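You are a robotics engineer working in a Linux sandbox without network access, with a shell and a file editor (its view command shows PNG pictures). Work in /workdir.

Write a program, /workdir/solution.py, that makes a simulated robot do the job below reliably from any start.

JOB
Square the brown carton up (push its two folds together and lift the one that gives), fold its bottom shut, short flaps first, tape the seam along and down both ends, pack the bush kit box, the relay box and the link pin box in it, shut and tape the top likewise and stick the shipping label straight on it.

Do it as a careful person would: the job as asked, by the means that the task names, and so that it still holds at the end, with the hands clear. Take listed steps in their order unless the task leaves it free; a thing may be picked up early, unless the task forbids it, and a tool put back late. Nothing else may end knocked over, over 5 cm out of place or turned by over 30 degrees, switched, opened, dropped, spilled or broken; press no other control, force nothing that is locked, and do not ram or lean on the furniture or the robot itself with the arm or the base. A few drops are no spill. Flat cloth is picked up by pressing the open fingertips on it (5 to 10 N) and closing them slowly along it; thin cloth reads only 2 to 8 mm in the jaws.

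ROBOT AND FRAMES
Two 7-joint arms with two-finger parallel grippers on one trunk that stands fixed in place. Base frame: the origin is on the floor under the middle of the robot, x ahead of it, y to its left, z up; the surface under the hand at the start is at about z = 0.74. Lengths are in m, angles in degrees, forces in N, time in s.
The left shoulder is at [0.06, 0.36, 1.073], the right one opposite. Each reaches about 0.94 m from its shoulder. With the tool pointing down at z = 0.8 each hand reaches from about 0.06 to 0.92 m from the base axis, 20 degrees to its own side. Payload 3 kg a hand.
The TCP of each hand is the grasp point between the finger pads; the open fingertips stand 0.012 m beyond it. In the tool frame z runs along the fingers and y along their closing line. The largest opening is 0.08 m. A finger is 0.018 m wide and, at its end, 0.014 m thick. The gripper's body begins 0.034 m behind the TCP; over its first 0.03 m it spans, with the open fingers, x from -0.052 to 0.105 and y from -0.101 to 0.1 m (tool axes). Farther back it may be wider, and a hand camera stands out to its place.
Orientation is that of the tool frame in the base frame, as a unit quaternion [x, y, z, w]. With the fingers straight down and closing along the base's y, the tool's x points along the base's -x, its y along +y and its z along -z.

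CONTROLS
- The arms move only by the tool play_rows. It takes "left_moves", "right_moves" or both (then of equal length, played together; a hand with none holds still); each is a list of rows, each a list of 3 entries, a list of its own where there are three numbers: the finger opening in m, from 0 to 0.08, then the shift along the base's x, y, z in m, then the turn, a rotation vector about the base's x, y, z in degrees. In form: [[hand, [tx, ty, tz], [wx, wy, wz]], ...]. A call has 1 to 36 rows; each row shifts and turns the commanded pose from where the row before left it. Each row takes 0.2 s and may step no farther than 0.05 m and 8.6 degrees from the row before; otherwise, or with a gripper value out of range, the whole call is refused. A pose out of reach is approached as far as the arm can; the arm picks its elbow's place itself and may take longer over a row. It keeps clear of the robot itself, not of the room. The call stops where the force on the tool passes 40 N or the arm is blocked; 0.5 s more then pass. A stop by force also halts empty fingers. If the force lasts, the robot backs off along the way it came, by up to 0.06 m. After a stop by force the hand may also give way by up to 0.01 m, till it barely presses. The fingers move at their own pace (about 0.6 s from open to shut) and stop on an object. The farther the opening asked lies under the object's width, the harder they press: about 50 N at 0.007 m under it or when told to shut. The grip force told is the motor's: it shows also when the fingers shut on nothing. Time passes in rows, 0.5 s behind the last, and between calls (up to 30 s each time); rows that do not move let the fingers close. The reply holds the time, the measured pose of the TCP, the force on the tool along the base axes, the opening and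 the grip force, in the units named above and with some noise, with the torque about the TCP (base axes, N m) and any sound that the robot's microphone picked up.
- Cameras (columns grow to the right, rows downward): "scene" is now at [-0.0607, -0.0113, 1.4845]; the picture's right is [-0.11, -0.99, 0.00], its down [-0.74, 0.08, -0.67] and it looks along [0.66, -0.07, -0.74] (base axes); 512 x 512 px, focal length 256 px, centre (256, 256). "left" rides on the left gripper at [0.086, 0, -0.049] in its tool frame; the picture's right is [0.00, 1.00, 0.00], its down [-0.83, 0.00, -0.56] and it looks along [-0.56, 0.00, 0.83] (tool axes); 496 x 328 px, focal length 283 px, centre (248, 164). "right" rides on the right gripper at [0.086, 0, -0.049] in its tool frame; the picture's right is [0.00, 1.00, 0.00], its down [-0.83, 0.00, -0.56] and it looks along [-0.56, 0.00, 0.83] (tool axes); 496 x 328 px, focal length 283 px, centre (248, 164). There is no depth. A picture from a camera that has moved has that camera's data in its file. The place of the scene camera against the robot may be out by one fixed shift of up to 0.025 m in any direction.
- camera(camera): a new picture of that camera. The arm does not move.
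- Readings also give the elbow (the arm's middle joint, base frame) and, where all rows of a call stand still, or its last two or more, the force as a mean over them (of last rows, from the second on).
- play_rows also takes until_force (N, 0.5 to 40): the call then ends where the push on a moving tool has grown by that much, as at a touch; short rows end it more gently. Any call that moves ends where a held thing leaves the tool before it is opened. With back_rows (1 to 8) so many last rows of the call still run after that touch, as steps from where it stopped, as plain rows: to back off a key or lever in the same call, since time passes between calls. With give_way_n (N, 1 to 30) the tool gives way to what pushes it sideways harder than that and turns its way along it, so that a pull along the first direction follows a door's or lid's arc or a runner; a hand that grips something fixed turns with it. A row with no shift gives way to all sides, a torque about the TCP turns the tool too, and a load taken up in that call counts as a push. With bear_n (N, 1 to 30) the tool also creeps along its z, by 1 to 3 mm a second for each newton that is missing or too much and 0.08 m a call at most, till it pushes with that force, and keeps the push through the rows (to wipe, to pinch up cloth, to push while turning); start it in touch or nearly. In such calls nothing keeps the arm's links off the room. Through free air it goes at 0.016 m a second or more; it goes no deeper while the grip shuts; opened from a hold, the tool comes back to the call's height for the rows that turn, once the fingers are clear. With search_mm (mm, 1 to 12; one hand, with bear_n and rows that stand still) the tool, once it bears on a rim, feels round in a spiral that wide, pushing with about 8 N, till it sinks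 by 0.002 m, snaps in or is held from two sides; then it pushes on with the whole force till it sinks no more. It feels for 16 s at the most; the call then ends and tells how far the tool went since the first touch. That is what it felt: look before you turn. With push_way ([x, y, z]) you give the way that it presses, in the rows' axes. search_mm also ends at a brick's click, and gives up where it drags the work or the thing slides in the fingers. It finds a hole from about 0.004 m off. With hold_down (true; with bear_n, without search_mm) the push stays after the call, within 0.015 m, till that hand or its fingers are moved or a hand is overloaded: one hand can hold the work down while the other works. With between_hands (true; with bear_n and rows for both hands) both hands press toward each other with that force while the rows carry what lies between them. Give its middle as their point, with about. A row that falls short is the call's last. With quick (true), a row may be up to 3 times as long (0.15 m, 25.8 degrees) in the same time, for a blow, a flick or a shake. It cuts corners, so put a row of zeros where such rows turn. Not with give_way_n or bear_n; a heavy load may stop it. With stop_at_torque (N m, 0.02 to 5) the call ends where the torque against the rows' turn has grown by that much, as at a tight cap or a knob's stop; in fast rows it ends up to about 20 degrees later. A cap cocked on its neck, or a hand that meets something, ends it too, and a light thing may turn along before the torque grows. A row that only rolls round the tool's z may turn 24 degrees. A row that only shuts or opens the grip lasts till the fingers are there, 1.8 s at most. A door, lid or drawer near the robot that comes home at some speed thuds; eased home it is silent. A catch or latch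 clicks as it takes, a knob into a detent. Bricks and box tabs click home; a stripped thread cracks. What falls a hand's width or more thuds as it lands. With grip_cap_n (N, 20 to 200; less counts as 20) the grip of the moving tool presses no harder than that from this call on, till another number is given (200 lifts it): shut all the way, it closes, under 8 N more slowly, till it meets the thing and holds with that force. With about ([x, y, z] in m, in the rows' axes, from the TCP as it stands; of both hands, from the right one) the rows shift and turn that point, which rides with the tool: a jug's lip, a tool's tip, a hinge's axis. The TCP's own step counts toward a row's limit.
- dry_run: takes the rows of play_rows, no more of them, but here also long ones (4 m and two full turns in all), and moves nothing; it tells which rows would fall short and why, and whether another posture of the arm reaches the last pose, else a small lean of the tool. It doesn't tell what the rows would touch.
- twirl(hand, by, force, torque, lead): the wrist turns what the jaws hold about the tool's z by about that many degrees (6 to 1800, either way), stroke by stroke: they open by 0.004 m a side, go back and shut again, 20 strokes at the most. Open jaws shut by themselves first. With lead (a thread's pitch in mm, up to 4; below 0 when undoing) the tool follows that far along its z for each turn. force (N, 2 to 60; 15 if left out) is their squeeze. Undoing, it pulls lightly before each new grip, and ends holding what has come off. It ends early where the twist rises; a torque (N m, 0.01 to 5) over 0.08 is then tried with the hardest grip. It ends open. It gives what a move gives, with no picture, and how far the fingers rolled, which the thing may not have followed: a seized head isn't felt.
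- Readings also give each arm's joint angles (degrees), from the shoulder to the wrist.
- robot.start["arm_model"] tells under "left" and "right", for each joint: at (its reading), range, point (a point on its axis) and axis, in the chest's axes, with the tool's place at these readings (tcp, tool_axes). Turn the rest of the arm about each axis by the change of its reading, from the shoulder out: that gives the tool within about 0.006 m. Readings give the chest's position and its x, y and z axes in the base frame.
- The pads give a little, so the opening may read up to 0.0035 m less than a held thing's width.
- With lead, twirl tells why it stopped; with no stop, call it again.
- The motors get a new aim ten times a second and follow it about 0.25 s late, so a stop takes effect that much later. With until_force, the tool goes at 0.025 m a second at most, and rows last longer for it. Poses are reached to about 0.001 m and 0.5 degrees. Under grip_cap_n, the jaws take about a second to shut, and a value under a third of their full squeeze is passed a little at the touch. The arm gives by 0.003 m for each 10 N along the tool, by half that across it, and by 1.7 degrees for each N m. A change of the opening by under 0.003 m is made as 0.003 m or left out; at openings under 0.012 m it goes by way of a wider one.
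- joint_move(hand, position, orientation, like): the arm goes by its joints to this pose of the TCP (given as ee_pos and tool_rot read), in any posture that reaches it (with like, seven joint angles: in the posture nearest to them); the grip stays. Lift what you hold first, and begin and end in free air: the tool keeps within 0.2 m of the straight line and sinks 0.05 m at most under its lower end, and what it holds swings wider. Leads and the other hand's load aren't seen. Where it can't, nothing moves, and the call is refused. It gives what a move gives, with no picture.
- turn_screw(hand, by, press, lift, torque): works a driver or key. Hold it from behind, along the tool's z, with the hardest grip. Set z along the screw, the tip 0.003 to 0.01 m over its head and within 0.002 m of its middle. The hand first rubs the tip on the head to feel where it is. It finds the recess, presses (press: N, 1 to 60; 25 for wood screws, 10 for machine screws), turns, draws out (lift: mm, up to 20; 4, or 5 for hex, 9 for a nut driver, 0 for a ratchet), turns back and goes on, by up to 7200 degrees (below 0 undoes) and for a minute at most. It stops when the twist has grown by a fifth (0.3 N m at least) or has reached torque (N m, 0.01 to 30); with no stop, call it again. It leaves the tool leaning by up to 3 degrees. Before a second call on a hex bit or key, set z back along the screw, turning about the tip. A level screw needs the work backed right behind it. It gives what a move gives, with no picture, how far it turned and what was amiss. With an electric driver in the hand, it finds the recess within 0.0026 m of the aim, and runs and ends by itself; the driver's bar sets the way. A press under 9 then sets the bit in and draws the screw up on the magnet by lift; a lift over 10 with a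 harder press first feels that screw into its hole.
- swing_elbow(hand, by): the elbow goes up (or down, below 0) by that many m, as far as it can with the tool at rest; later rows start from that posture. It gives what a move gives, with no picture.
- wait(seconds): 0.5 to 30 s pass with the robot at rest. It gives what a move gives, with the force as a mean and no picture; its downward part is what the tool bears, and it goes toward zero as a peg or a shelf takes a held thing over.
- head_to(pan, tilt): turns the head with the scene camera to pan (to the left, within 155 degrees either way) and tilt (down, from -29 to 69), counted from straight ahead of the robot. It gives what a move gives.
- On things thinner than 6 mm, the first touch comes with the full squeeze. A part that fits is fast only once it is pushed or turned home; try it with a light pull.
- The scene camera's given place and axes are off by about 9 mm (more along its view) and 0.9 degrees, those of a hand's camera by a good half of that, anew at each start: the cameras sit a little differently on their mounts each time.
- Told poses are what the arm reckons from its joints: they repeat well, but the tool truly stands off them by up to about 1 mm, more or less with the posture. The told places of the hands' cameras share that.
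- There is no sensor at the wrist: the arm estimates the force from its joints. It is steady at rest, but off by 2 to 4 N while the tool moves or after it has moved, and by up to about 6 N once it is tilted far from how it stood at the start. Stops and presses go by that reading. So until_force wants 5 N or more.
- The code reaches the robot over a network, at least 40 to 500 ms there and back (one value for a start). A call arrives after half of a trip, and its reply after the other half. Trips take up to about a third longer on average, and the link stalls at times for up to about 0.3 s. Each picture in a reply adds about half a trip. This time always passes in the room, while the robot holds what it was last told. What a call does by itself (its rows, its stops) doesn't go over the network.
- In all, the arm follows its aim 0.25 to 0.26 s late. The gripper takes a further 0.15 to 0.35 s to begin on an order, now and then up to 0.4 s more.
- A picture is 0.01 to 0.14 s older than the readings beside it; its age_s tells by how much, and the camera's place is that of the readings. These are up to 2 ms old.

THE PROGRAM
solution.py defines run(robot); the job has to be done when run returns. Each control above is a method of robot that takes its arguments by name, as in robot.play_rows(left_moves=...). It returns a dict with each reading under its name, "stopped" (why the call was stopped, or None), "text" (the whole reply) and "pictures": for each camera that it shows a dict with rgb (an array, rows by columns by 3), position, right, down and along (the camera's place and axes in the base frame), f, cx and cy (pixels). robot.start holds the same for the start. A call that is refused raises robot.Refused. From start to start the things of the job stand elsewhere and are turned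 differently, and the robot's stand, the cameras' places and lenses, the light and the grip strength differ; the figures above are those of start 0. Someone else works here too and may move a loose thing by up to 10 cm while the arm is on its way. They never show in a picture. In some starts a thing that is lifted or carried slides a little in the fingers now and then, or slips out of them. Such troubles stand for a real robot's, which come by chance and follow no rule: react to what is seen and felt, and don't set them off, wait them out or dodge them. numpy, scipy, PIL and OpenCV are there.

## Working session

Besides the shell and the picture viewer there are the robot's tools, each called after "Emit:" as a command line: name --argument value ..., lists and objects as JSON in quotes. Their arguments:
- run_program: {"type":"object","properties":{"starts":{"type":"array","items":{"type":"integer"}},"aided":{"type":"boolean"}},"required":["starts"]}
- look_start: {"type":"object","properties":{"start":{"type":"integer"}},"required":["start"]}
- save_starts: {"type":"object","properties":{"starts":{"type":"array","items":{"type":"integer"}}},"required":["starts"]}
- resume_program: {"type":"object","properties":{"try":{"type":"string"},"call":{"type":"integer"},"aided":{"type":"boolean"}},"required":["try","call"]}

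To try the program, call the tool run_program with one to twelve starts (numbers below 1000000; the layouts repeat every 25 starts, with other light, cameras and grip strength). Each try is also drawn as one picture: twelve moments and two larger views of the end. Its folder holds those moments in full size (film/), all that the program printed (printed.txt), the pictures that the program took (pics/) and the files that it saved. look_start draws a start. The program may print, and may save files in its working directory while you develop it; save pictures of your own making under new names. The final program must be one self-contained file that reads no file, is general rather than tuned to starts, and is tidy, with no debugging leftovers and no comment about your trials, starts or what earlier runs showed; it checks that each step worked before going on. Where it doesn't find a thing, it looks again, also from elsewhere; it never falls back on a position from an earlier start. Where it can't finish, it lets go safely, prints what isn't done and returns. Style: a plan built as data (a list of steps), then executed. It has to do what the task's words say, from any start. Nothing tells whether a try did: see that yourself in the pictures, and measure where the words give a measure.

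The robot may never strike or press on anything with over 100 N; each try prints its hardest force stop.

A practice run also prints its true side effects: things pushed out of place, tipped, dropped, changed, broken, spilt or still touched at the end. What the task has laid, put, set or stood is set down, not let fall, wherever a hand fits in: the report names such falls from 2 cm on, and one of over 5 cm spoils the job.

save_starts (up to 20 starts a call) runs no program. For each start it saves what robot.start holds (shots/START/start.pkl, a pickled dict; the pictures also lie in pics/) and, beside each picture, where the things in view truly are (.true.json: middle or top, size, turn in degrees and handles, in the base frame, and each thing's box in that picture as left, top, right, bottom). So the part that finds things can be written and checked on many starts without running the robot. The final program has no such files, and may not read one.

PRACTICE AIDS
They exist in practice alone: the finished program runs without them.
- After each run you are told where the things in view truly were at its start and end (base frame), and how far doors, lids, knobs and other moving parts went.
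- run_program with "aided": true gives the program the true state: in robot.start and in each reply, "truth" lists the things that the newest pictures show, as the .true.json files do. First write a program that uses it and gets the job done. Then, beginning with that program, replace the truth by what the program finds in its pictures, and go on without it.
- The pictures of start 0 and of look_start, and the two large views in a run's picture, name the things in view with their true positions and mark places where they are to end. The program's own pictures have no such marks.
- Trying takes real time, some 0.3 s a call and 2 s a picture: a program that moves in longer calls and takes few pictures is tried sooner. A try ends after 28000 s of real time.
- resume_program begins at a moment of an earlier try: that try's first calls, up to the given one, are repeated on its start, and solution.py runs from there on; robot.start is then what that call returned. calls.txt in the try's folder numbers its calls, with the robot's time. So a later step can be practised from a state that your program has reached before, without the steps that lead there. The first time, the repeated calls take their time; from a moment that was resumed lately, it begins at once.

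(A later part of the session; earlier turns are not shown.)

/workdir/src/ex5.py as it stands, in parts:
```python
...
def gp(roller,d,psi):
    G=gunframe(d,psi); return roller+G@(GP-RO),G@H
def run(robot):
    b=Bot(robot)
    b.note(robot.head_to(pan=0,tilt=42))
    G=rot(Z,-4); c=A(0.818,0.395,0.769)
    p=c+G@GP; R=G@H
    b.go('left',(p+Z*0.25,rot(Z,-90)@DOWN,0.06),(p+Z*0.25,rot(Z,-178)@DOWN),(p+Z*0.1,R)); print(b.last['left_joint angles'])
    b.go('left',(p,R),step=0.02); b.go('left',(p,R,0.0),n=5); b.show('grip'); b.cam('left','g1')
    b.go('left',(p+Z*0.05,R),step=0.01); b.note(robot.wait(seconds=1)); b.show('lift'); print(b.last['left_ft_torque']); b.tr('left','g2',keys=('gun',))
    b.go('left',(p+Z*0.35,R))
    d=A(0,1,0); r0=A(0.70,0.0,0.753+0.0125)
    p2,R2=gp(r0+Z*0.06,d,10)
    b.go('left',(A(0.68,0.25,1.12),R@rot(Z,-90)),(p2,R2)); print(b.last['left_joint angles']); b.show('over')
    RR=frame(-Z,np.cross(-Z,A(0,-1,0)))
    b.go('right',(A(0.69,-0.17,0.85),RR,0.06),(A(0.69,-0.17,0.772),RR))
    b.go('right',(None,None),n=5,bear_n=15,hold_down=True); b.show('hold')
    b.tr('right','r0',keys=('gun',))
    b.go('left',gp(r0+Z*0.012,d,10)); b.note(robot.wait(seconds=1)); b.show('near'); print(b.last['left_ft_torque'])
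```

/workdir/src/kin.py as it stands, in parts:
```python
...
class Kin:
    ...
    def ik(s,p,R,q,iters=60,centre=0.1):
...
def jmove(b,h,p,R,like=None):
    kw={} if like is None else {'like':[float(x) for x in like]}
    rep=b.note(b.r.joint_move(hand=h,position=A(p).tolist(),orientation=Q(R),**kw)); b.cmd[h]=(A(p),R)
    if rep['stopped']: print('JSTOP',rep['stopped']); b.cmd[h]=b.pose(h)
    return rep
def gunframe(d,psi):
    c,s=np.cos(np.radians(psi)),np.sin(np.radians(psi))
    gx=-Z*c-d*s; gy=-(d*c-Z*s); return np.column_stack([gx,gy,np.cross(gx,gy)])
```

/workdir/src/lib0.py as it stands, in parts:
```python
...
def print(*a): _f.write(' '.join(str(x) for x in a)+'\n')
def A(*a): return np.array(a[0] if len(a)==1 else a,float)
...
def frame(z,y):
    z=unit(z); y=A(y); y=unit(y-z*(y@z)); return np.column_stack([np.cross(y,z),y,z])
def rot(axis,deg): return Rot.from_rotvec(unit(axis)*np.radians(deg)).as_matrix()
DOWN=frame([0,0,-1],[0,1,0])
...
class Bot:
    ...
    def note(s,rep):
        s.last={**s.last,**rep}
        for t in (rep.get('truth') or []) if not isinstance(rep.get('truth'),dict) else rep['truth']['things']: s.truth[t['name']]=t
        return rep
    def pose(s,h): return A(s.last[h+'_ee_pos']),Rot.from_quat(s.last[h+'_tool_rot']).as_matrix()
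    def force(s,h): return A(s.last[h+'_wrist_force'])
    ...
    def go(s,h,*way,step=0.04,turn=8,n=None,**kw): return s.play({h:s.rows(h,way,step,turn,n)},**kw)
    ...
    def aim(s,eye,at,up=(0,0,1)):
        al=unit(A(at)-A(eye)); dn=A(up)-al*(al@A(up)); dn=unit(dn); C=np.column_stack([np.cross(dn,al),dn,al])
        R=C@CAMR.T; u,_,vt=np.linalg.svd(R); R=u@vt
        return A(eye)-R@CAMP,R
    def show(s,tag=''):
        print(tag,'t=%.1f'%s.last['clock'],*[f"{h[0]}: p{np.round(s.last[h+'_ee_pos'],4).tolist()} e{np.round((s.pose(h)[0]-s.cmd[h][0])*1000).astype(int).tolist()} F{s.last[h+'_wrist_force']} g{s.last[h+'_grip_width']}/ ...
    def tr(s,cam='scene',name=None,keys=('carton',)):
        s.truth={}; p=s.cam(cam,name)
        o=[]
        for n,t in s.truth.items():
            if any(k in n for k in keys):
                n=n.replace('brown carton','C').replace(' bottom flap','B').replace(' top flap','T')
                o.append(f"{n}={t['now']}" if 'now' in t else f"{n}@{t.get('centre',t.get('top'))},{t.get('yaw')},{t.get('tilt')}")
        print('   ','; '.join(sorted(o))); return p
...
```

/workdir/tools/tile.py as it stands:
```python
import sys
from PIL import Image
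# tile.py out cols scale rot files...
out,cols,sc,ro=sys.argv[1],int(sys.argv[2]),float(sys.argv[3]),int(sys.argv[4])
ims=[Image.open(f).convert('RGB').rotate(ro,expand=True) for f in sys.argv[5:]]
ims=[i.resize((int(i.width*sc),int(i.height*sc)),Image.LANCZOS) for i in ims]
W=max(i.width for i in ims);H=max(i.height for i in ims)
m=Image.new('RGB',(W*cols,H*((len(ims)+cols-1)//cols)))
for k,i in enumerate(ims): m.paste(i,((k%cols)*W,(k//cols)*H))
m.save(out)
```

Emit:
run_program --starts '[0]' --aided true

```text
start 0: the program ran to its end; ended at 30 s after 15 calls; force stops 0; side effects: parcel back is still touched; picture: runs/009_start0/film.png
truly, at the start (base frame, m): bush kit box middle [0.807, -0.333, 0.758], turned 5.0 degrees; brown carton inside top [0.671, 0.071, 0.818], turned -97.0 degrees; relay box middle [0.65, 0.245, 0.758], turned -128.0 degrees; link pin box middle [0.824, 0.265, 0.755], turned -10.0 degrees; shipping label middle [0.933, -0.275, 0.815], turned -71.0 degrees; brown carton back bottom flap middle [0.609, -0.072, 0.751], turned to 0.0 degrees (shut 90.0, open 0.0); brown carton back wall middle [0.697, -0.083, 0.751], turned to 178.0 degrees (shut 90.0, open 0.0); brown carton left bottom flap middle [0.635, 0.111, 0.748], turned to 0.0 degrees (shut 90.0, open 0.0); brown carton back top flap middle [0.785, -0.094, 0.751], turned to 0.0 degrees (shut 90.0, open 0.0); brown carton front bottom flap middle [0.627, 0.076, 0.742], turned to 0.0 degrees (shut 90.0, open 0.0); brown carton left wall middle [0.719, 0.101, 0.748], turned to 2.0 degrees (shut 90.0, open 0.0); brown carton left top flap middle [0.804, 0.09, 0.748], turned to 0.0 degrees (shut 90.0, open 0.0); brown carton front top flap middle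 [0.803, 0.055, 0.742], turned to 0.0 degrees (shut 90.0, open 0.0); label feeder middle [0.958, -0.266, 0.777], turned -71.0 degrees; red tape gun middle [0.818, 0.395, 0.769], turned -4.0 degrees
truly, at the end (base frame, m): bush kit box middle [0.807, -0.333, 0.758], turned 5.0 degrees; brown carton inside top [0.671, 0.069, 0.822], turned -97.0 degrees; relay box middle [0.65, 0.245, 0.758], turned -128.0 degrees; link pin box middle [0.824, 0.265, 0.755], turned -10.0 degrees; brown carton right wall middle [0.693, -0.118, 0.742], turned to 2.0 degrees (shut 90.0, open 0.0); brown carton back wall middle [0.698, -0.083, 0.749], turned to 178.0 degrees (shut 90.0, open 0.0); brown carton right top flap middle [0.778, -0.128, 0.742], turned to 0.0 degrees (shut 90.0, open 0.0); brown carton right bottom flap middle [0.609, -0.107, 0.742], turned to 0.0 degrees (shut 90.0, open 0.0); brown carton back top flap middle [0.786, -0.094, 0.749], turned to 0.0 degrees (shut 90.0, open 0.0); brown carton back bottom flap middle [0.609, -0.072, 0.749], turned to 0.0 degrees (shut 90.0, open 0.0); brown carton front bottom flap middle [0.627, 0.077, 0.746], turned to -0.0 degrees (shut 90.0, open 0.0); brown carton left wall middle [0.72, 0.101, 0.753], turned to 2.0 degrees (shut 90.0, open 0.0); brown carton left top flap middle [0.804, 0.09, 0.753], turned to 0.0 degrees (shut 90.0, open 0.0); brown carton left bottom flap middle [0.636, 0.111, 0.753], turned to 0.0 degrees (shut 90.0, open 0.0); carton leaflet middle [1.053, 0.04, 0.873], turned -87.0 degrees
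truly, parts that move: brown carton back bottom flap turns from 90 (shut) to 0 (open) degrees: 0 at the start, 0 to 0 on the way, 0 at the end; brown carton back wall turns from 90 (shut) to 0 (open) degrees: 178 at the start, 178 to 178 on the way, 178 at the end; brown carton left bottom flap turns from 90 (shut) to 0 (open) degrees: 0 at the start, 0 to 0 on the way, 0 at the end; brown carton back top flap turns from 90 (shut) to 0 (open) degrees: 0 at the start, 0 to 0 on the way, 0 at the end; brown carton front bottom flap turns from 90 (shut) to 0 (open) degrees: 0 at the start, 0 to 0 on the way, -0 at the end; brown carton left wall turns from 90 (shut) to 0 (open) degrees: 2 at the start, 2 to 2 on the way, 2 at the end; brown carton left top flap turns from 90 (shut) to 0 (open) degrees: 0 at the start, 0 to 0 on the way, 0 at the end; brown carton front top flap turns from 90 (shut) to 0 (open) degrees: 0 at the start, 0 to 0 on the way, 0 at the end
```

```bash
cd /workdir; tools/L; cd $(ls -d runs/*/|tail -1); tail -1 calls.txt; python3 ../../tools/tile.py ../../view/a.png 3 1 180 g1.png g2.png r0.png
```

```text
/workdir/runs/009_start0/
[-15.2, 31.7, 11.1, 133.1, -5.2, -28.8, -186.5]
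FAR left  row 3 (row 3: joint 6 at its end (1 is at the shoulder); short by 0.012 m and 0.0 degrees)
FAR left  row 1 (row 1: joint 6 at its end (1 is at the shoulder); short by 0.006 m and 0.0 degrees)
grip t=10.5 l: p[0.6863, 0.3853, 0.8163] e[0, 0, 0] F[0.3, 0.4, -1.6] g0.0/30.5 r: p[0.6217, -0.2101, 1.0484] e[0, 0, 0] F[0.2, -0.8, -1.0] g0.0799/0.1
lift t=13.2 l: p[0.6862, 0.3863, 0.8181] e[1, 1, -1] F[0.1, 0.6, -2.2] g0.0/30.7 r: p[0.6217, -0.2099, 1.0484] e[0, 0, 0] F[0.0, -0.6, -1.3] g0.0799/0.0
[-0.02, -0.16, 0.0]
    red tape gun@[0.818, 0.395, 0.769],-4.0,0
[-105.6, -23.2, 130.6, 111.3, -2.4, 10.0, 41.1]
over t=21.6 l: p[0.7005, 0.017, 1.0981] e[1, 1, -2] F[-1.0, 1.1, -1.0] g0.0/30.8 r: p[0.6217, -0.2097, 1.0484] e[0, 1, 0] F[0.8, 0.7, -1.2] g0.0799/0.1
hold t=26.6 l: p[0.6999, 0.0164, 1.0986] e[0, 0, -1] F[-0.1, 0.1, -1.4] g0.0/31.1 r: p[0.6909, -0.1704, 0.76] e[0, 0, 0] F[-5.8, -2.2, 15.3] g0.0604/1.2
    
near t=29.6 l: p[0.6998, 0.0168, 1.0507] e[0, 0, -1] F[1.7, -1.0, -1.2] g0.0/31.2 r: p[0.6909, -0.1704, 0.76] e[0, 0, 0] F[-5.7, -2.1, 15.5] g0.0604/1.8
[0.07, 0.03, 0.23]
15 29.6 s wait
```

View /workdir/view/a.png

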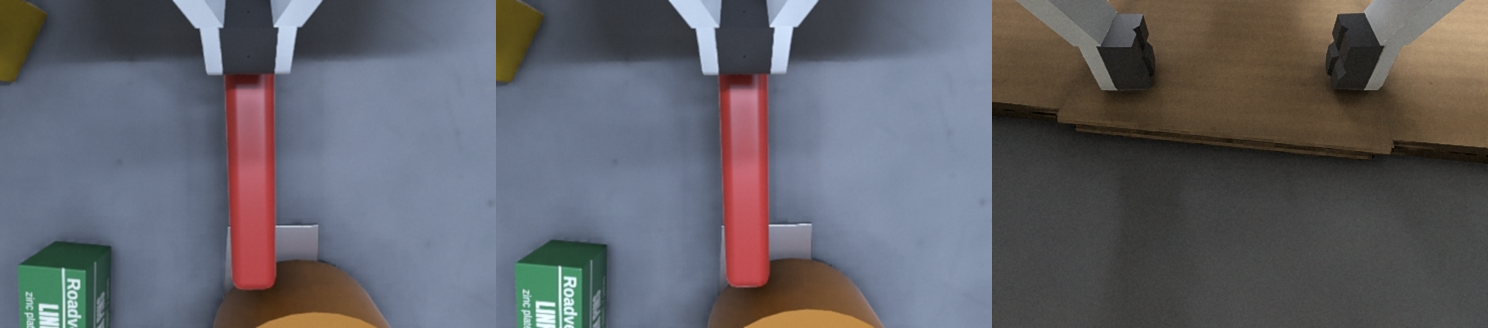

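```bash
cd /workdir; python3 - <<'E'
s=open('src/ex5.py').read()
s=s.replace("-45)","-30)").replace("-0.132","-0.125").replace("r0=A(0.70,0.0,","r0=A(0.715,0.04,").replace("A(0.69,-0.17,0.85)","A(0.70,-0.10,0.85)").replace("A(0.69,-0.17,0.772)","A(0.70,-0.10,0.770)").replace("    b.tr('right','r0',keys=('gun',))\n","").replace("RR=frame(-Z,np.cross(-Z,A(0,-1,0)))","RR=frame(-Z,np.cross(-Z,A(0,-1,0)))")
s+='''    def L(tag):
        b.show(tag); print('     T',b.last['left_ft_torque'],b.last['left_joint angles'])
    for k in range(12):
        b.go('left',gp(r0+Z*(0.008-0.002*k),d,10),(None,None),(None,None)); L('dn%d'%k)
        if b.force('left')[2]>2: break
    b.tr('scene','s0',keys=('gun',))
    for k in range(5):
        b.go('left',(b.cmd['left'][0]+0.02*d,None),step=0.005); L('mv%d'%k)
    b.tr('scene','s1',keys=('gun','tape'))
'''
open('src/ex5.py','w').write(s)
E
cat src/lib0.py src/kin.py src/ex5.py > solution.py
```

```text
(no output)
```

Emit:
run_program --starts '[0]' --aided true

```text
start 0: the program ran to its end; ended at 60 s after 33 calls; force stops 0; side effects: parcel back is still touched; parcel gun is still touched; picture: runs/010_start0/film.png
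truly, at the start (base frame, m): bush kit box middle [0.807, -0.333, 0.758], turned 5.0 degrees; brown carton inside top [0.671, 0.071, 0.818], turned -97.0 degrees; relay box middle [0.65, 0.245, 0.758], turned -128.0 degrees; link pin box middle [0.824, 0.265, 0.755], turned -10.0 degrees; shipping label middle [0.933, -0.275, 0.815], turned -71.0 degrees; brown carton back bottom flap middle [0.609, -0.072, 0.751], turned to 0.0 degrees (shut 90.0, open 0.0); brown carton back wall middle [0.697, -0.083, 0.751], turned to 178.0 degrees (shut 90.0, open 0.0); brown carton left bottom flap middle [0.635, 0.111, 0.748], turned to 0.0 degrees (shut 90.0, open 0.0); brown carton back top flap middle [0.785, -0.094, 0.751], turned to 0.0 degrees (shut 90.0, open 0.0); brown carton front bottom flap middle [0.627, 0.076, 0.742], turned to 0.0 degrees (shut 90.0, open 0.0); brown carton left wall middle [0.719, 0.101, 0.748], turned to 2.0 degrees (shut 90.0, open 0.0); brown carton left top flap middle [0.804, 0.09, 0.748], turned to 0.0 degrees (shut 90.0, open 0.0); brown carton front top flap middle [0.803, 0.055, 0.742], turned to 0.0 degrees (shut 90.0, open 0.0); label feeder middle [0.958, -0.266, 0.777], turned -71.0 degrees; red tape gun middle [0.818, 0.395, 0.769], turned -4.0 degrees
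truly, at the end (base frame, m): bush kit box middle [0.807, -0.333, 0.758], turned 5.0 degrees; brown carton inside top [0.671, 0.069, 0.822], turned -97.0 degrees; relay box middle [0.65, 0.245, 0.758], turned -128.0 degrees; link pin box middle [0.824, 0.265, 0.755], turned -10.0 degrees; brown carton back wall middle [0.698, -0.083, 0.749], turned to 178.0 degrees (shut 90.0, open 0.0); brown carton back top flap middle [0.787, -0.093, 0.749], turned to 0.0 degrees (shut 90.0, open 0.0); brown carton back bottom flap middle [0.61, -0.072, 0.749], turned to 0.0 degrees (shut 90.0, open 0.0); red tape gun middle [0.772, 0.118, 0.91], turned -19.0 degrees; brown carton front bottom flap middle [0.628, 0.077, 0.746], turned to -0.0 degrees (shut 90.0, open 0.0); brown carton left wall middle [0.72, 0.101, 0.753], turned to 2.0 degrees (shut 90.0, open 0.0); brown carton left top flap middle [0.804, 0.091, 0.753], turned to 0.0 degrees (shut 90.0, open 0.0); brown carton left bottom flap middle [0.636, 0.111, 0.753], turned to 0.0 degrees (shut 90.0, open 0.0); carton leaflet middle [1.053, 0.04, 0.873], turned -87.0 degrees
truly, parts that move: brown carton back bottom flap turns from 90 (shut) to 0 (open) degrees: 0 at the start, 0 to 0 on the way, 0 at the end; brown carton back wall turns from 90 (shut) to 0 (open) degrees: 178 at the start, 178 to 178 on the way, 178 at the end; brown carton left bottom flap turns from 90 (shut) to 0 (open) degrees: 0 at the start, 0 to 0 on the way, 0 at the end; brown carton back top flap turns from 90 (shut) to 0 (open) degrees: 0 at the start, 0 to 0 on the way, 0 at the end; brown carton front bottom flap turns from 90 (shut) to 0 (open) degrees: 0 at the start, 0 to 0 on the way, -0 at the end; brown carton left wall turns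 from 90 (shut) to 0 (open) degrees: 2 at the start, 2 to 2 on the way, 2 at the end; brown carton left top flap turns from 90 (shut) to 0 (open) degrees: 0 at the start, 0 to 0 on the way, 0 at the end; brown carton front top flap turns from 90 (shut) to 0 (open) degrees: 0 at the start, 0 to 0 on the way, -0 at the end
```

```bash
cd /workdir; W=175 tools/L; cd $(ls -d runs/*/|tail -1); tail -1 calls.txt; python3 -c "
from PIL import Image
m=Image.new('RGB',(1200,600))
for i,n in enumerate(['s0','s1']): m.paste(Image.open(n+'.png').crop((160,150,320,310)).resize((600,600),Image.LANCZOS),(600*i,0))
m.save('../../view/a.png')"
```

```text
/workdir/runs/010_start0/
[-13.3, 27.3, 9.4, 127.9, -7.3, -4.5, -182.7]
grip t=10.8 l: p[0.6921, 0.3851, 0.7689] e[0, 0, 0] F[-0.9, -0.6, 0.0] g0.0221/49.8 r: p[0.6217, -0.2099, 1.0484] e[0, 0, 0] F[0.9, 0.4, -2.1] g0.0799/0.1
lift t=14.6 l: p[0.6915, 0.3855, 0.8187] e[-1, 0, 0] F[-0.5, 0.1, -6.1] g0.0221/50.0 r: p[0.6218, -0.2099, 1.0484] e[0, 0, 0] F[0.6, 0.3, -2.1] g0.0799/0.0
[-0.05, 0.43, -0.06]
    red tape gun@[0.817, 0.394, 0.812],-4.0,3
[35.0, 17.0, -14.3, 105.8, -95.2, 11.5, 118.3]
over t=23.6 l: p[0.7154, 0.0547, 1.092] e[0, 0, -1] F[-0.4, -0.2, -5.5] g0.0221/49.8 r: p[0.6218, -0.2098, 1.0484] e[0, 0, 0] F[1.2, 0.9, -1.5] g0.0799/0.0
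hold t=28.7 l: p[0.7151, 0.055, 1.093] e[0, 0, 0] F[0.4, 0.0, -5.6] g0.0221/49.9 r: p[0.7007, -0.0995, 0.7627] e[0, 0, 0] F[-7.0, -3.4, 15.7] g0.0597/0.0
near t=36.8 l: p[0.7149, 0.0551, 1.045] e[0, 0, 0] F[-1.0, 1.0, -5.2] g0.0221/50.5 r: p[0.7012, -0.0993, 0.7627] e[1, 0, 0] F[-4.7, -2.8, 14.8] g0.0597/0.1
[0.2, 0.24, 0.02]
dn0 t=38.0 l: p[0.7152, 0.0551, 1.0411] e[0, 0, 0] F[-1.8, 0.8, -4.6] g0.0221/50.0 r: p[0.7012, -0.0993, 0.7627] e[1, 0, 0] F[-4.9, -3.0, 14.9] g0.0597/0.1
     T [0.23, 0.26, 0.06] [80.2, 42.2, -67.2, 116.3, -30.0, -16.2, 80.2]
dn1 t=39.2 l: p[0.7147, 0.0549, 1.0394] e[0, 0, 0] F[-1.6, 1.1, -4.2] g0.0221/50.2 r: p[0.7012, -0.0993, 0.7627] e[1, 0, 0] F[-4.8, -3.0, 14.9] g0.0597/0.1
     T [0.23, 0.31, 0.02] [80.2, 42.5, -67.2, 116.4, -29.8, -16.4, 80.3]
dn2 t=40.5 l: p[0.7147, 0.055, 1.0367] e[0, 0, 0] F[-1.0, 0.5, -3.8] g0.0221/50.3 r: p[0.7012, -0.0993, 0.7627] e[1, 0, 0] F[-4.8, -3.0, 15.0] g0.0597/0.1
     T [0.25, 0.36, 0.1] [80.2, 43.0, -67.2, 116.4, -29.5, -16.7, 80.4]
dn3 t=41.7 l: p[0.715, 0.0551, 1.035] e[0, 0, 0] F[-1.1, 1.0, -3.9] g0.0221/49.8 r: p[0.7012, -0.0993, 0.7627] e[1, 0, 0] F[-4.8, -3.0, 15.0] g0.0597/0.1
     T [0.23, 0.33, 0.03] [80.1, 43.2, -67.1, 116.4, -29.3, -16.9, 80.5]
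dn4 t=42.9 l: p[0.7147, 0.0551, 1.0331] e[0, 0, 0] F[-1.2, 0.6, -3.9] g0.0221/50.3 r: p[0.7012, -0.0993, 0.7627] e[1, 0, 0] F[-4.8, -3.1, 15.0] g0.0597/0.0
     T [0.26, 0.32, 0.08] [80.1, 43.5, -67.1, 116.5, -29.2, -17.1, 80.5]
dn5 t=44.1 l: p[0.715, 0.0549, 1.0312] e[0, 0, 0] F[-1.4, 0.5, -3.8] g0.0221/49.9 r: p[0.7012, -0.0993, 0.7627] e[1, 0, 0] F[-4.8, -3.0, 14.8] g0.0597/0.0
     T [0.24, 0.28, 0.04] [80.0, 43.9, -67.0, 116.4, -28.9, -17.3, 80.6]
dn6 t=45.4 l: p[0.7146, 0.0549, 1.0293] e[0, 0, 0] F[-1.3, 0.4, -3.9] g0.0221/50.7 r: p[0.7012, -0.0993, 0.7627] e[1, 0, 0] F[-4.7, -3.1, 14.8] g0.0597/0.0
     T [0.22, 0.28, 0.06] [80.0, 44.2, -67.0, 116.5, -28.7, -17.5, 80.6]
dn7 t=46.6 l: p[0.7151, 0.055, 1.0269] e[0, 0, 0] F[-1.4, 1.0, -4.5] g0.0221/49.8 r: p[0.7012, -0.0992, 0.7627] e[1, 0, 0] F[-4.7, -3.0, 14.9] g0.0597/0.1
     T [0.21, 0.2, 0.07] [79.9, 44.5, -66.9, 116.4, -28.5, -17.7, 80.7]
dn8 t=47.8 l: p[0.7148, 0.055, 1.0254] e[0, 0, 0] F[-1.1, 1.2, -4.3] g0.0221/49.7 r: p[0.7012, -0.0992, 0.7627] e[1, 0, 0] F[-4.7, -3.0, 14.9] g0.0597/0.0
     T [0.18, 0.22, 0.06] [79.9, 44.8, -66.9, 116.5, -28.3, -17.9, 80.7]
dn9 t=49.0 l: p[0.7152, 0.0547, 1.0231] e[0, 0, 0] F[-0.6, 0.8, -4.3] g0.0221/50.4 r: p[0.7012, -0.0992, 0.7627] e[1, 0, 0] F[-4.7, -3.0, 14.8] g0.0597/0.1
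     T [0.15, 0.27, 0.11] [79.8, 45.2, -66.8, 116.5, -28.1, -18.1, 80.8]
dn10 t=50.2 l: p[0.7146, 0.0547, 1.0213] e[0, 0, 0] F[-0.7, 0.9, -4.0] g0.0221/49.8 r: p[0.7012, -0.0992, 0.7627] e[1, 0, 0] F[-4.6, -3.0, 14.9] g0.0597/0.1
     T [0.14, 0.25, 0.1] [79.8, 45.4, -66.8, 116.5, -27.9, -18.3, 80.9]
dn11 t=51.5 l: p[0.7149, 0.0548, 1.0187] e[0, 0, 0] F[-0.9, 1.0, -4.0] g0.0221/50.3 r: p[0.7012, -0.0992, 0.7627] e[1, 0, 0] F[-4.6, -3.1, 14.8] g0.0597/0.1
     T [0.17, 0.25, 0.06] [79.8, 45.9, -66.7, 116.5, -27.6, -18.5, 80.9]
    red tape gun@[0.772, 0.018, 0.91],-19.0,116
mv0 t=53.2 l: p[0.7148, 0.0755, 1.0191] e[0, 0, 0] F[-0.4, -0.1, -4.3] g0.0221/50.2 r: p[0.7012, -0.0992, 0.7627] e[1, 0, 0] F[-4.5, -3.0, 14.5] g0.0597/0.0
     T [0.19, 0.2, 0.17] [79.0, 45.2, -67.5, 118.4, -28.0, -20.8, 79.9]
mv1 t=54.8 l: p[0.7151, 0.0951, 1.0192] e[0, 0, 0] F[-1.2, -0.5, -4.1] g0.0221/49.7 r: p[0.7012, -0.0992, 0.7627] e[1, 0, 0] F[-4.8, -3.2, 15.0] g0.0597/0.1
     T [0.27, 0.23, 0.22] [78.1, 45.1, -68.6, 119.8, -29.9, -23.1, 80.7]
mv2 t=56.5 l: p[0.715, 0.1153, 1.0191] e[0, 0, 0] F[0.5, -0.3, -4.6] g0.0221/49.8 r: p[0.7015, -0.0991, 0.7626] e[1, 0, 0] F[-4.6, -3.1, 15.1] g0.0597/0.0
     T [0.21, 0.32, 0.16] [77.0, 44.6, -69.1, 121.4, -30.3, -25.3, 79.7]
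mv3 t=57.9 l: p[0.715, 0.1354, 1.0193] e[0, 0, 0] F[-0.4, -0.8, -5.2] g0.0221/49.8 r: p[0.7015, -0.0991, 0.7626] e[1, 0, 0] F[-4.8, -3.0, 15.1] g0.0597/0.1
     T [0.25, 0.22, 0.18] [75.8, 44.6, -70.2, 122.5, -32.1, -27.7, 80.3]
mv4 t=59.3 l: p[0.7152, 0.1549, 1.0185] e[0, 0, 0] F[0.2, -1.2, -5.3] g0.0221/50.4 r: p[0.7015, -0.0991, 0.7626] e[1, 0, 0] F[-4.2, -2.9, 14.6] g0.0597/0.1
     T [0.34, 0.12, 0.16] [74.2, 44.2, -70.4, 123.6, -32.5, -29.8, 79.2]
    red tape gun@[0.772, 0.118, 0.91],-19.0,116
33 59.4 s camera
```

View /workdir/view/a.png

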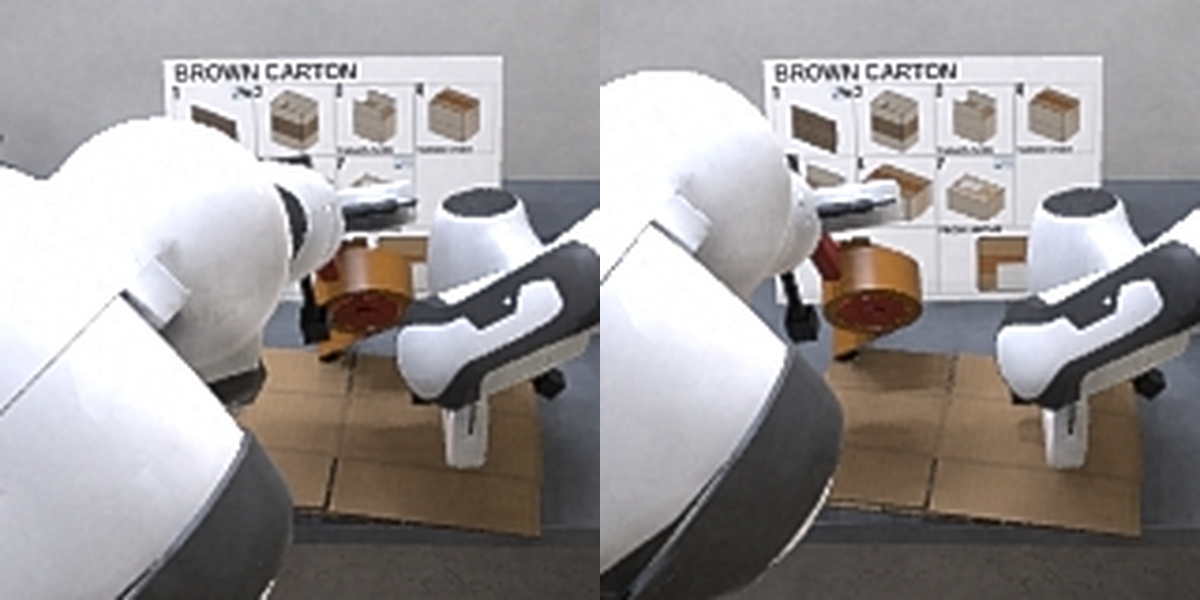

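```bash
cd /workdir; cat > src/ex5.py <<'E'
H=DOWN; GP=A(-0.05,-0.0185,0); RO=A(0.141,-0.05,0)
def gp(roller,d,psi):
    G=gunframe(d,psi); return roller+G@(GP-RO),G@H
def run(robot):
    b=Bot(robot); K=Kin(robot.start,'left')
    b.note(robot.head_to(pan=0,tilt=42))
    G=rot(Z,-4); c=A(0.818,0.395,0.769)
    p=c+G@GP; R=G@H
    b.go('left',(p+Z*0.15,R,0.06))
    b.go('left',(p,R),step=0.02); b.go('left',(p,R,0.0),n=5); b.show('grip')
    b.go('left',(p+Z*0.3,R),step=0.03)
    d=A(np.cos(np.radians(20)),np.sin(np.radians(20)),0); r0=A(0.645,0.04,0.753+0.0125)
    p2,R2=gp(r0+Z*0.15,d,10)
    q,e=K.ik(p2,R2,np.radians([10,40,20,100,120,55,30])); print(np.degrees(q).round(),e)
    jmove(b,'left',p2,R2,np.degrees(q)); print(b.last['left_joint angles']); b.show('over')
    RR=frame(-Z,np.cross(-Z,A(-1,0,0)))
    b.go('right',(A(0.70,-0.11,0.85),RR,0.0),(A(0.70,-0.11,0.770),RR))
    b.go('right',(None,None),n=5,bear_n=15,hold_down=True); b.show('hold')
    b.go('left',gp(r0+Z*0.012,d,10)); b.note(robot.wait(seconds=1)); b.show('near'); print(b.last['left_ft_torque'])
    def L(tag):
        print(tag,np.round(b.pose('left')[0],4),np.round((b.pose('left')[0]-b.cmd['left'][0])*1000),b.last['left_wrist_force'],b.last['left_ft_torque'],b.last['left_grip_width'])
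    for k in range(14):
        b.go('left',gp(r0+Z*(0.008-0.002*k),d,10),(None,None),(None,None)); L('dn%d'%k)
        if b.force('left')[2]>3: break
    b.tr('scene','s0',keys=('gun',))
    for k in range(5):
        b.go('left',(b.cmd['left'][0]+0.02*d,None),step=0.005); L('mv%d'%k)
    b.tr('scene','s1',keys=('gun','tape')); print(b.last['left_joint angles'])
E
cat src/lib0.py src/kin.py src/ex5.py > solution.py
```

```text
(no output)
```

Emit:
run_program --starts '[0]' --aided true

```text
start 0: the program ran to its end; ended at 37 s after 22 calls; force stops 0; side effects: parcel back is still touched; parcel gun is still touched; picture: runs/011_start0/film.png
truly, at the start (base frame, m): bush kit box middle [0.807, -0.333, 0.758], turned 5.0 degrees; brown carton inside top [0.671, 0.071, 0.818], turned -97.0 degrees; relay box middle [0.65, 0.245, 0.758], turned -128.0 degrees; link pin box middle [0.824, 0.265, 0.755], turned -10.0 degrees; shipping label middle [0.933, -0.275, 0.815], turned -71.0 degrees; brown carton back bottom flap middle [0.609, -0.072, 0.751], turned to 0.0 degrees (shut 90.0, open 0.0); brown carton back wall middle [0.697, -0.083, 0.751], turned to 178.0 degrees (shut 90.0, open 0.0); brown carton left bottom flap middle [0.635, 0.111, 0.748], turned to 0.0 degrees (shut 90.0, open 0.0); brown carton back top flap middle [0.785, -0.094, 0.751], turned to 0.0 degrees (shut 90.0, open 0.0); brown carton front bottom flap middle [0.627, 0.076, 0.742], turned to 0.0 degrees (shut 90.0, open 0.0); brown carton left wall middle [0.719, 0.101, 0.748], turned to 2.0 degrees (shut 90.0, open 0.0); brown carton left top flap middle [0.804, 0.09, 0.748], turned to 0.0 degrees (shut 90.0, open 0.0); brown carton front top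 flap middle [0.803, 0.055, 0.742], turned to 0.0 degrees (shut 90.0, open 0.0); label feeder middle [0.958, -0.266, 0.777], turned -71.0 degrees; red tape gun middle [0.818, 0.395, 0.769], turned -4.0 degrees
truly, at the end (base frame, m): bush kit box middle [0.807, -0.333, 0.758], turned 5.0 degrees; brown carton inside top [0.671, 0.07, 0.821], turned -97.0 degrees; relay box middle [0.65, 0.245, 0.758], turned -128.0 degrees; link pin box middle [0.824, 0.265, 0.755], turned -10.0 degrees; shipping label middle [0.933, -0.275, 0.815], turned -71.0 degrees; brown carton back wall middle [0.699, -0.083, 0.75], turned to 178.0 degrees (shut 90.0, open 0.0); red tape gun middle [0.716, 0.067, 0.914], turned -158.0 degrees; brown carton back top flap middle [0.787, -0.093, 0.75], turned to 0.0 degrees (shut 90.0, open 0.0); brown carton back bottom flap middle [0.61, -0.072, 0.75], turned to 0.4 degrees (shut 90.0, open 0.0); brown carton front top flap middle [0.804, 0.056, 0.745], turned to -0.0 degrees (shut 90.0, open 0.0); brown carton front bottom flap middle [0.627, 0.077, 0.745], turned to -0.1 degrees (shut 90.0, open 0.0); brown carton left wall middle [0.72, 0.101, 0.752], turned to 2.0 degrees (shut 90.0, open 0.0); brown carton left top flap middle [0.804, 0.091, 0.752], turned to 0.0 degrees (shut 90.0, open 0.0); brown carton left bottom flap middle [0.635, 0.111, 0.752], turned to 0.4 degrees (shut 90.0, open 0.0); label feeder middle [0.958, -0.266, 0.777], turned -71.0 degrees; carton leaflet middle [1.053, 0.04, 0.873], turned -87.0 degrees
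truly, parts that move: brown carton back bottom flap turns from 90 (shut) to 0 (open) degrees: 0 at the start, 0 to 0.4 on the way, 0.4 at the end; brown carton back wall turns from 90 (shut) to 0 (open) degrees: 178 at the start, 178 to 178 on the way, 178 at the end; brown carton left bottom flap turns from 90 (shut) to 0 (open) degrees: 0 at the start, 0 to 0.5 on the way, 0.4 at the end; brown carton back top flap turns from 90 (shut) to 0 (open) degrees: 0 at the start, 0 to 0 on the way, 0 at the end; brown carton front bottom flap turns from 90 (shut) to 0 (open) degrees: 0 at the start, -0.1 to 0 on the way, -0.1 at the end; brown carton left wall turns from 90 (shut) to 0 (open) degrees: 2 at the start, 2 to 2 on the way, 2 at the end; brown carton left top flap turns from 90 (shut) to 0 (open) degrees: 0 at the start, 0 to 0 on the way, 0 at the end; brown carton front top flap turns from 90 (shut) to 0 (open) degrees: 0 at the start, 0 to 0 on the way, -0 at the end
```

```bash
cd /workdir; W=175 tools/L; cd $(ls -d runs/*/|tail -1); tail -1 calls.txt; python3 -c "
from PIL import Image
m=Image.new('RGB',(1000,500))
for i,n in enumerate(['s0','s1']): m.paste(Image.open(n+'.png').crop((160,150,320,310)).resize((500,500),Image.LANCZOS),(500*i,0))
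m.save('../../view/a.png')"
```

```text
/workdir/runs/011_start0/
grip t=8.0 l: p[0.7665, 0.3806, 0.7684] e[0, 1, -1] F[-8.0, 0.1, 13.8] g0.0221/49.8 r: p[0.6217, -0.2099, 1.0484] e[0, 0, 0] F[-0.3, 0.6, -1.4] g0.0799/0.1
[-12.  13.  32. 120. 114.  58.  50.] 8.047917484812054e-08
[-9.7, 12.5, 28.8, 120.0, 113.7, 58.6, 50.0]
over t=15.7 l: p[0.6471, 0.0408, 1.1095] e[0, 0, 0] F[-0.3, 2.5, -5.4] g0.0221/49.8 r: p[0.6218, -0.21, 1.0484] e[0, 0, 0] F[-0.3, 0.9, -1.2] g0.0799/0.0
hold t=19.6 l: p[0.6465, 0.0407, 1.1093] e[-1, 0, 0] F[-1.1, 1.6, -5.5] g0.0221/51.0 r: p[0.7011, -0.1091, 0.7621] e[0, 0, 0] F[-5.8, -0.5, 16.1] g0.0/35.8
near t=22.7 l: p[0.6465, 0.0409, 0.9712] e[-1, 0, 0] F[0.0, 2.7, -7.9] g0.0221/50.1 r: p[0.7011, -0.1091, 0.7621] e[0, 0, 0] F[-5.6, -0.4, 15.9] g0.0/35.7
[-0.35, -0.41, -0.02]
dn0 [0.6471 0.0411 0.9672] [0. 0. 0.] [0.1, 2.8, -6.8] [-0.31, -0.37, -0.01] 0.0221
dn1 [0.6465 0.0413 0.9657] [-1.  1.  1.] [0.4, 2.5, -6.9] [-0.29, -0.37, 0.01] 0.0221
dn2 [0.6463 0.041  0.9633] [-1.  0.  0.] [0.5, 2.2, -6.9] [-0.28, -0.35, 0.03] 0.0221
dn3 [0.6468 0.0411 0.9628] [-0.  0.  2.] [0.3, 2.2, -1.3] [-0.3, -0.38, 0.06] 0.0221
dn4 [0.6467 0.0409 0.9628] [-0.  0.  4.] [0.0, 2.5, 4.0] [-0.25, -0.34, 0.06] 0.0221
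    red tape gun@[0.622, 0.033, 0.915],-161.0,90
mv0 [0.6653 0.047  0.9628] [-1. -1.  4.] [-2.0, 2.3, 3.5] [-0.43, -0.12, 0.17] 0.0221
mv1 [0.6844 0.054  0.9626] [-0. -0.  4.] [-2.6, 1.0, 2.1] [-0.42, -0.16, 0.31] 0.0221
mv2 [0.7032 0.061  0.9626] [-0. -0.  4.] [-3.1, 0.9, 1.7] [-0.39, -0.18, 0.33] 0.0221
mv3 [0.7225 0.0684 0.9625] [0. 0. 3.] [-3.4, 1.5, 1.8] [-0.41, -0.13, 0.27] 0.0221
mv4 [0.7414 0.0751 0.9619] [0. 0. 3.] [-3.1, 2.0, 0.8] [-0.55, -0.15, 0.24] 0.0221
    red tape gun@[0.716, 0.067, 0.914],-158.0,90
[-8.9, 41.1, 23.8, 100.4, 105.0, 60.4, 43.0]
22 37.4 s camera
```

View /workdir/view/a.png

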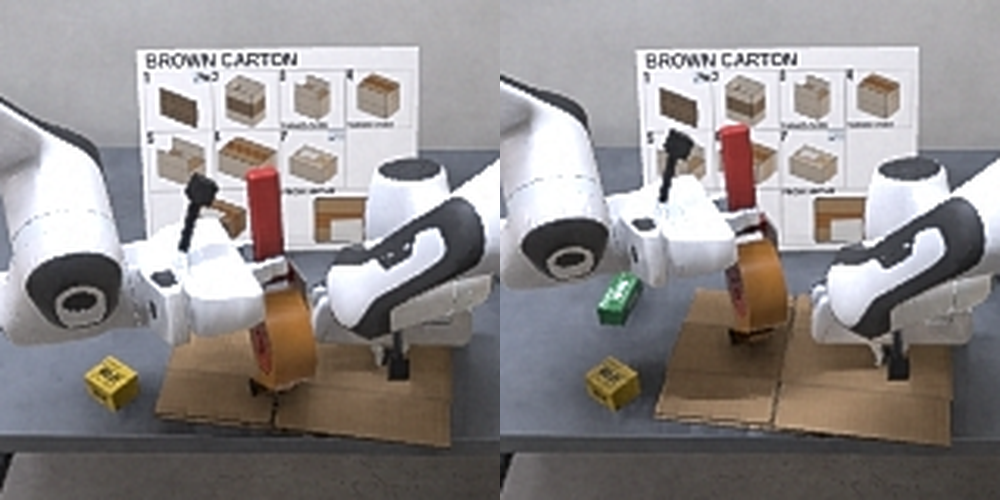

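```bash
cd /workdir; cat > src/ex6.py <<'E'
H=DOWN; GP=A(-0.05,-0.0185,0); RO=A(0.141,-0.05,0)
def gp(roller,d,psi):
    G=gunframe(d,psi); return roller+G@(GP-RO),G@H
def run(robot):
    b=Bot(robot)
    d=A(np.cos(np.radians(20)),np.sin(np.radians(20)),0)
    r=b.cmd['left'][0]-gunframe(d,10)@(GP-RO); print(r)
    def L(tag):
        print(tag,np.round(b.pose('left')[0],4),np.round((b.pose('left')[0]-b.cmd['left'][0])*1000),b.last['left_wrist_force'],b.last['left_ft_torque'],b.last['left_grip_width'])
    b.go('right',(b.cmd['right'][0]+Z*0.08,None,0.08))
    b.go('right',b.aim(A(0.66,-0.14,0.88),r-0.03*d)); b.tr('right','c0',keys=('gun','tape'))
    for psi in(-10,-25,-35,-40,-45,-50,-55,-60):
        b.go('left',gp(r,d,psi),turn=2.5); L('psi%d'%psi)
        if psi in(-35,-45,-60): b.tr('right','c%d'%-psi,keys=('gun','tape'))
    print(b.last['text'])
    b.go('left',(b.cmd['left'][0]+Z*0.02+0.02*d,None),step=0.005); L('up');  b.tr('right','c70',keys=('gun','tape'))
    b.go('left',(b.cmd['left'][0]+Z*0.04+0.02*d,None),step=0.005); L('up');  b.tr('right','c80',keys=('gun','tape'))
E
cat src/lib0.py src/kin.py src/ex6.py > solution.py
```

```text
(no output)
```

Emit:
resume_program --try "011_start0" --call 22 --aided true

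```text
start 0: the program ran to its end; ended at 62 s after 18 calls; force stops 0; side effects: parcel gun is still touched; picture: runs/012_start0/film.png
truly, at the start (base frame, m): bush kit box middle [0.807, -0.333, 0.758], turned 5.0 degrees; brown carton inside top [0.671, 0.071, 0.818], turned -97.0 degrees; relay box middle [0.65, 0.245, 0.758], turned -128.0 degrees; link pin box middle [0.824, 0.265, 0.755], turned -10.0 degrees; shipping label middle [0.933, -0.275, 0.815], turned -71.0 degrees; brown carton back bottom flap middle [0.609, -0.072, 0.751], turned to 0.0 degrees (shut 90.0, open 0.0); brown carton back wall middle [0.697, -0.083, 0.751], turned to 178.0 degrees (shut 90.0, open 0.0); brown carton left bottom flap middle [0.635, 0.111, 0.748], turned to 0.0 degrees (shut 90.0, open 0.0); brown carton back top flap middle [0.785, -0.094, 0.751], turned to 0.0 degrees (shut 90.0, open 0.0); brown carton front bottom flap middle [0.627, 0.076, 0.742], turned to 0.0 degrees (shut 90.0, open 0.0); brown carton left wall middle [0.719, 0.101, 0.748], turned to 2.0 degrees (shut 90.0, open 0.0); brown carton left top flap middle [0.804, 0.09, 0.748], turned to 0.0 degrees (shut 90.0, open 0.0); brown carton front top flap middle [0.803, 0.055, 0.742], turned to 0.0 degrees (shut 90.0, open 0.0); label feeder middle [0.958, -0.266, 0.777], turned -71.0 degrees; red tape gun middle [0.818, 0.395, 0.769], turned -4.0 degrees
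truly, at the end (base frame, m): bush kit box middle [0.807, -0.333, 0.758], turned 5.0 degrees; brown carton inside top [0.672, 0.072, 0.818], turned -97.0 degrees; relay box middle [0.65, 0.245, 0.758], turned -128.0 degrees; link pin box middle [0.824, 0.265, 0.755], turned -10.0 degrees; shipping label middle [0.933, -0.275, 0.815], turned -71.0 degrees; red tape gun middle [0.66, 0.048, 0.835], turned 18.0 degrees; brown carton back wall middle [0.699, -0.082, 0.751], turned to 178.0 degrees (shut 90.0, open 0.0); brown carton back bottom flap middle [0.611, -0.072, 0.751], turned to 0.4 degrees (shut 90.0, open 0.0); brown carton front bottom flap middle [0.628, 0.077, 0.742], turned to 0.1 degrees (shut 90.0, open 0.0); brown carton back top flap middle [0.787, -0.093, 0.751], turned to 0.0 degrees (shut 90.0, open 0.0); brown carton left bottom flap middle [0.636, 0.111, 0.748], turned to 0.2 degrees (shut 90.0, open 0.0); brown carton left wall middle [0.72, 0.101, 0.748], turned to 2.0 degrees (shut 90.0, open 0.0); brown carton front top flap middle [0.804, 0.056, 0.742], turned to 0.0 degrees (shut 90.0, open 0.0); brown carton left top flap middle [0.804, 0.092, 0.748], turned to 0.3 degrees (shut 90.0, open 0.0); label feeder middle [0.958, -0.266, 0.777], turned -71.0 degrees; carton leaflet middle [1.053, 0.04, 0.873], turned -87.0 degrees
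truly, parts that move: brown carton back bottom flap turns from 90 (shut) to 0 (open) degrees: 0 at the start, 0 to 0.4 on the way, 0.4 at the end; brown carton back wall turns from 90 (shut) to 0 (open) degrees: 178 at the start, 178 to 178 on the way, 178 at the end; brown carton left bottom flap turns from 90 (shut) to 0 (open) degrees: 0 at the start, 0 to 0.5 on the way, 0.2 at the end; brown carton back top flap turns from 90 (shut) to 0 (open) degrees: 0 at the start, 0 to 0 on the way, 0 at the end; brown carton front bottom flap turns from 90 (shut) to 0 (open) degrees: 0 at the start, -0.1 to 0.1 on the way, 0.1 at the end; brown carton left wall turns from 90 (shut) to 0 (open) degrees: 2 at the start, 2 to 2 on the way, 2 at the end; brown carton left top flap turns from 90 (shut) to 0 (open) degrees: 0 at the start, 0 to 0.4 on the way, 0.3 at the end; brown carton front top flap turns from 90 (shut) to 0 (open) degrees: 0 at the start, 0 to 0 on the way, 0 at the end
```

```bash
cd /workdir; W=175 tools/L | grep -v '^left_\|^right_\|^chest\|^head'; cd $(ls -d runs/*/|tail -1); python3 ../../tools/tile.py ../../view/a.png 3 1.1 180 c*.png
```

```text
/workdir/runs/012_start0/
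[0.73918402 0.07456624 0.7684318 ]
    red tape gun@[0.717, 0.068, 0.911],-160.0,90
psi-10 [0.6797 0.0535 0.9487] [ 1.  1. -2.] [-1.1, 2.4, -2.4] [-0.21, -0.57, 0.16] 0.0271
psi-25 [0.6376 0.0383 0.9247] [ 1.  1. -4.] [-0.9, 2.6, -3.1] [-0.3, -0.45, 0.17] 0.0251
psi-35 [0.613  0.0286 0.9095] [1. 0. 3.] [-0.2, 3.6, 10.5] [-0.18, -0.56, 0.04] 0.0244
    red tape gun@[0.653, 0.044, 0.839],17.0,91
psi-40 [0.6004 0.0215 0.9032] [-1. -3.  9.] [-9.6, 1.1, 24.8] [-0.15, -0.61, 0.19] 0.0244
psi-45 [0.5936 0.0213 0.8826] [2. 1. 1.] [-0.7, 2.7, 7.0] [-0.06, -1.16, 0.3] 0.0274
    red tape gun@[0.648, 0.045, 0.831],20.0,91
psi-50 [0.5822 0.0158 0.8739] [-0. -2.  7.] [-8.5, 4.4, 23.1] [0.25, -1.2, 0.36] 0.0274
psi-55 [0.5747 0.0118 0.8605] [-0. -3.  8.] [-10.5, 2.0, 25.5] [0.23, -1.62, 0.23] 0.0281
psi-60 [0.5728 0.0124 0.8415] [ 4. -0.  5.] [1.1, 4.1, 13.9] [0.16, -2.28, 0.24] 0.03
    red tape gun@[0.641, 0.043, 0.818],21.0,91
taken
up [0.5877 0.0182 0.8573] [-0. -1.  1.] [-5.3, 1.1, 5.3] [-0.46, -0.85, 0.21] 0.0277
    red tape gun@[0.651, 0.046, 0.823],21.0,90
STOP stopped in row 9 (left hand): the held thing left the tool; the commanded pose is now the measured one
up [0.6073 0.027  0.8914] [0. 0. 0.] [-0.8, 2.2, -6.1] [-0.34, 0.09, 0.17] 0.0221
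    red tape gun@[0.66, 0.048, 0.835],18.0,91
```

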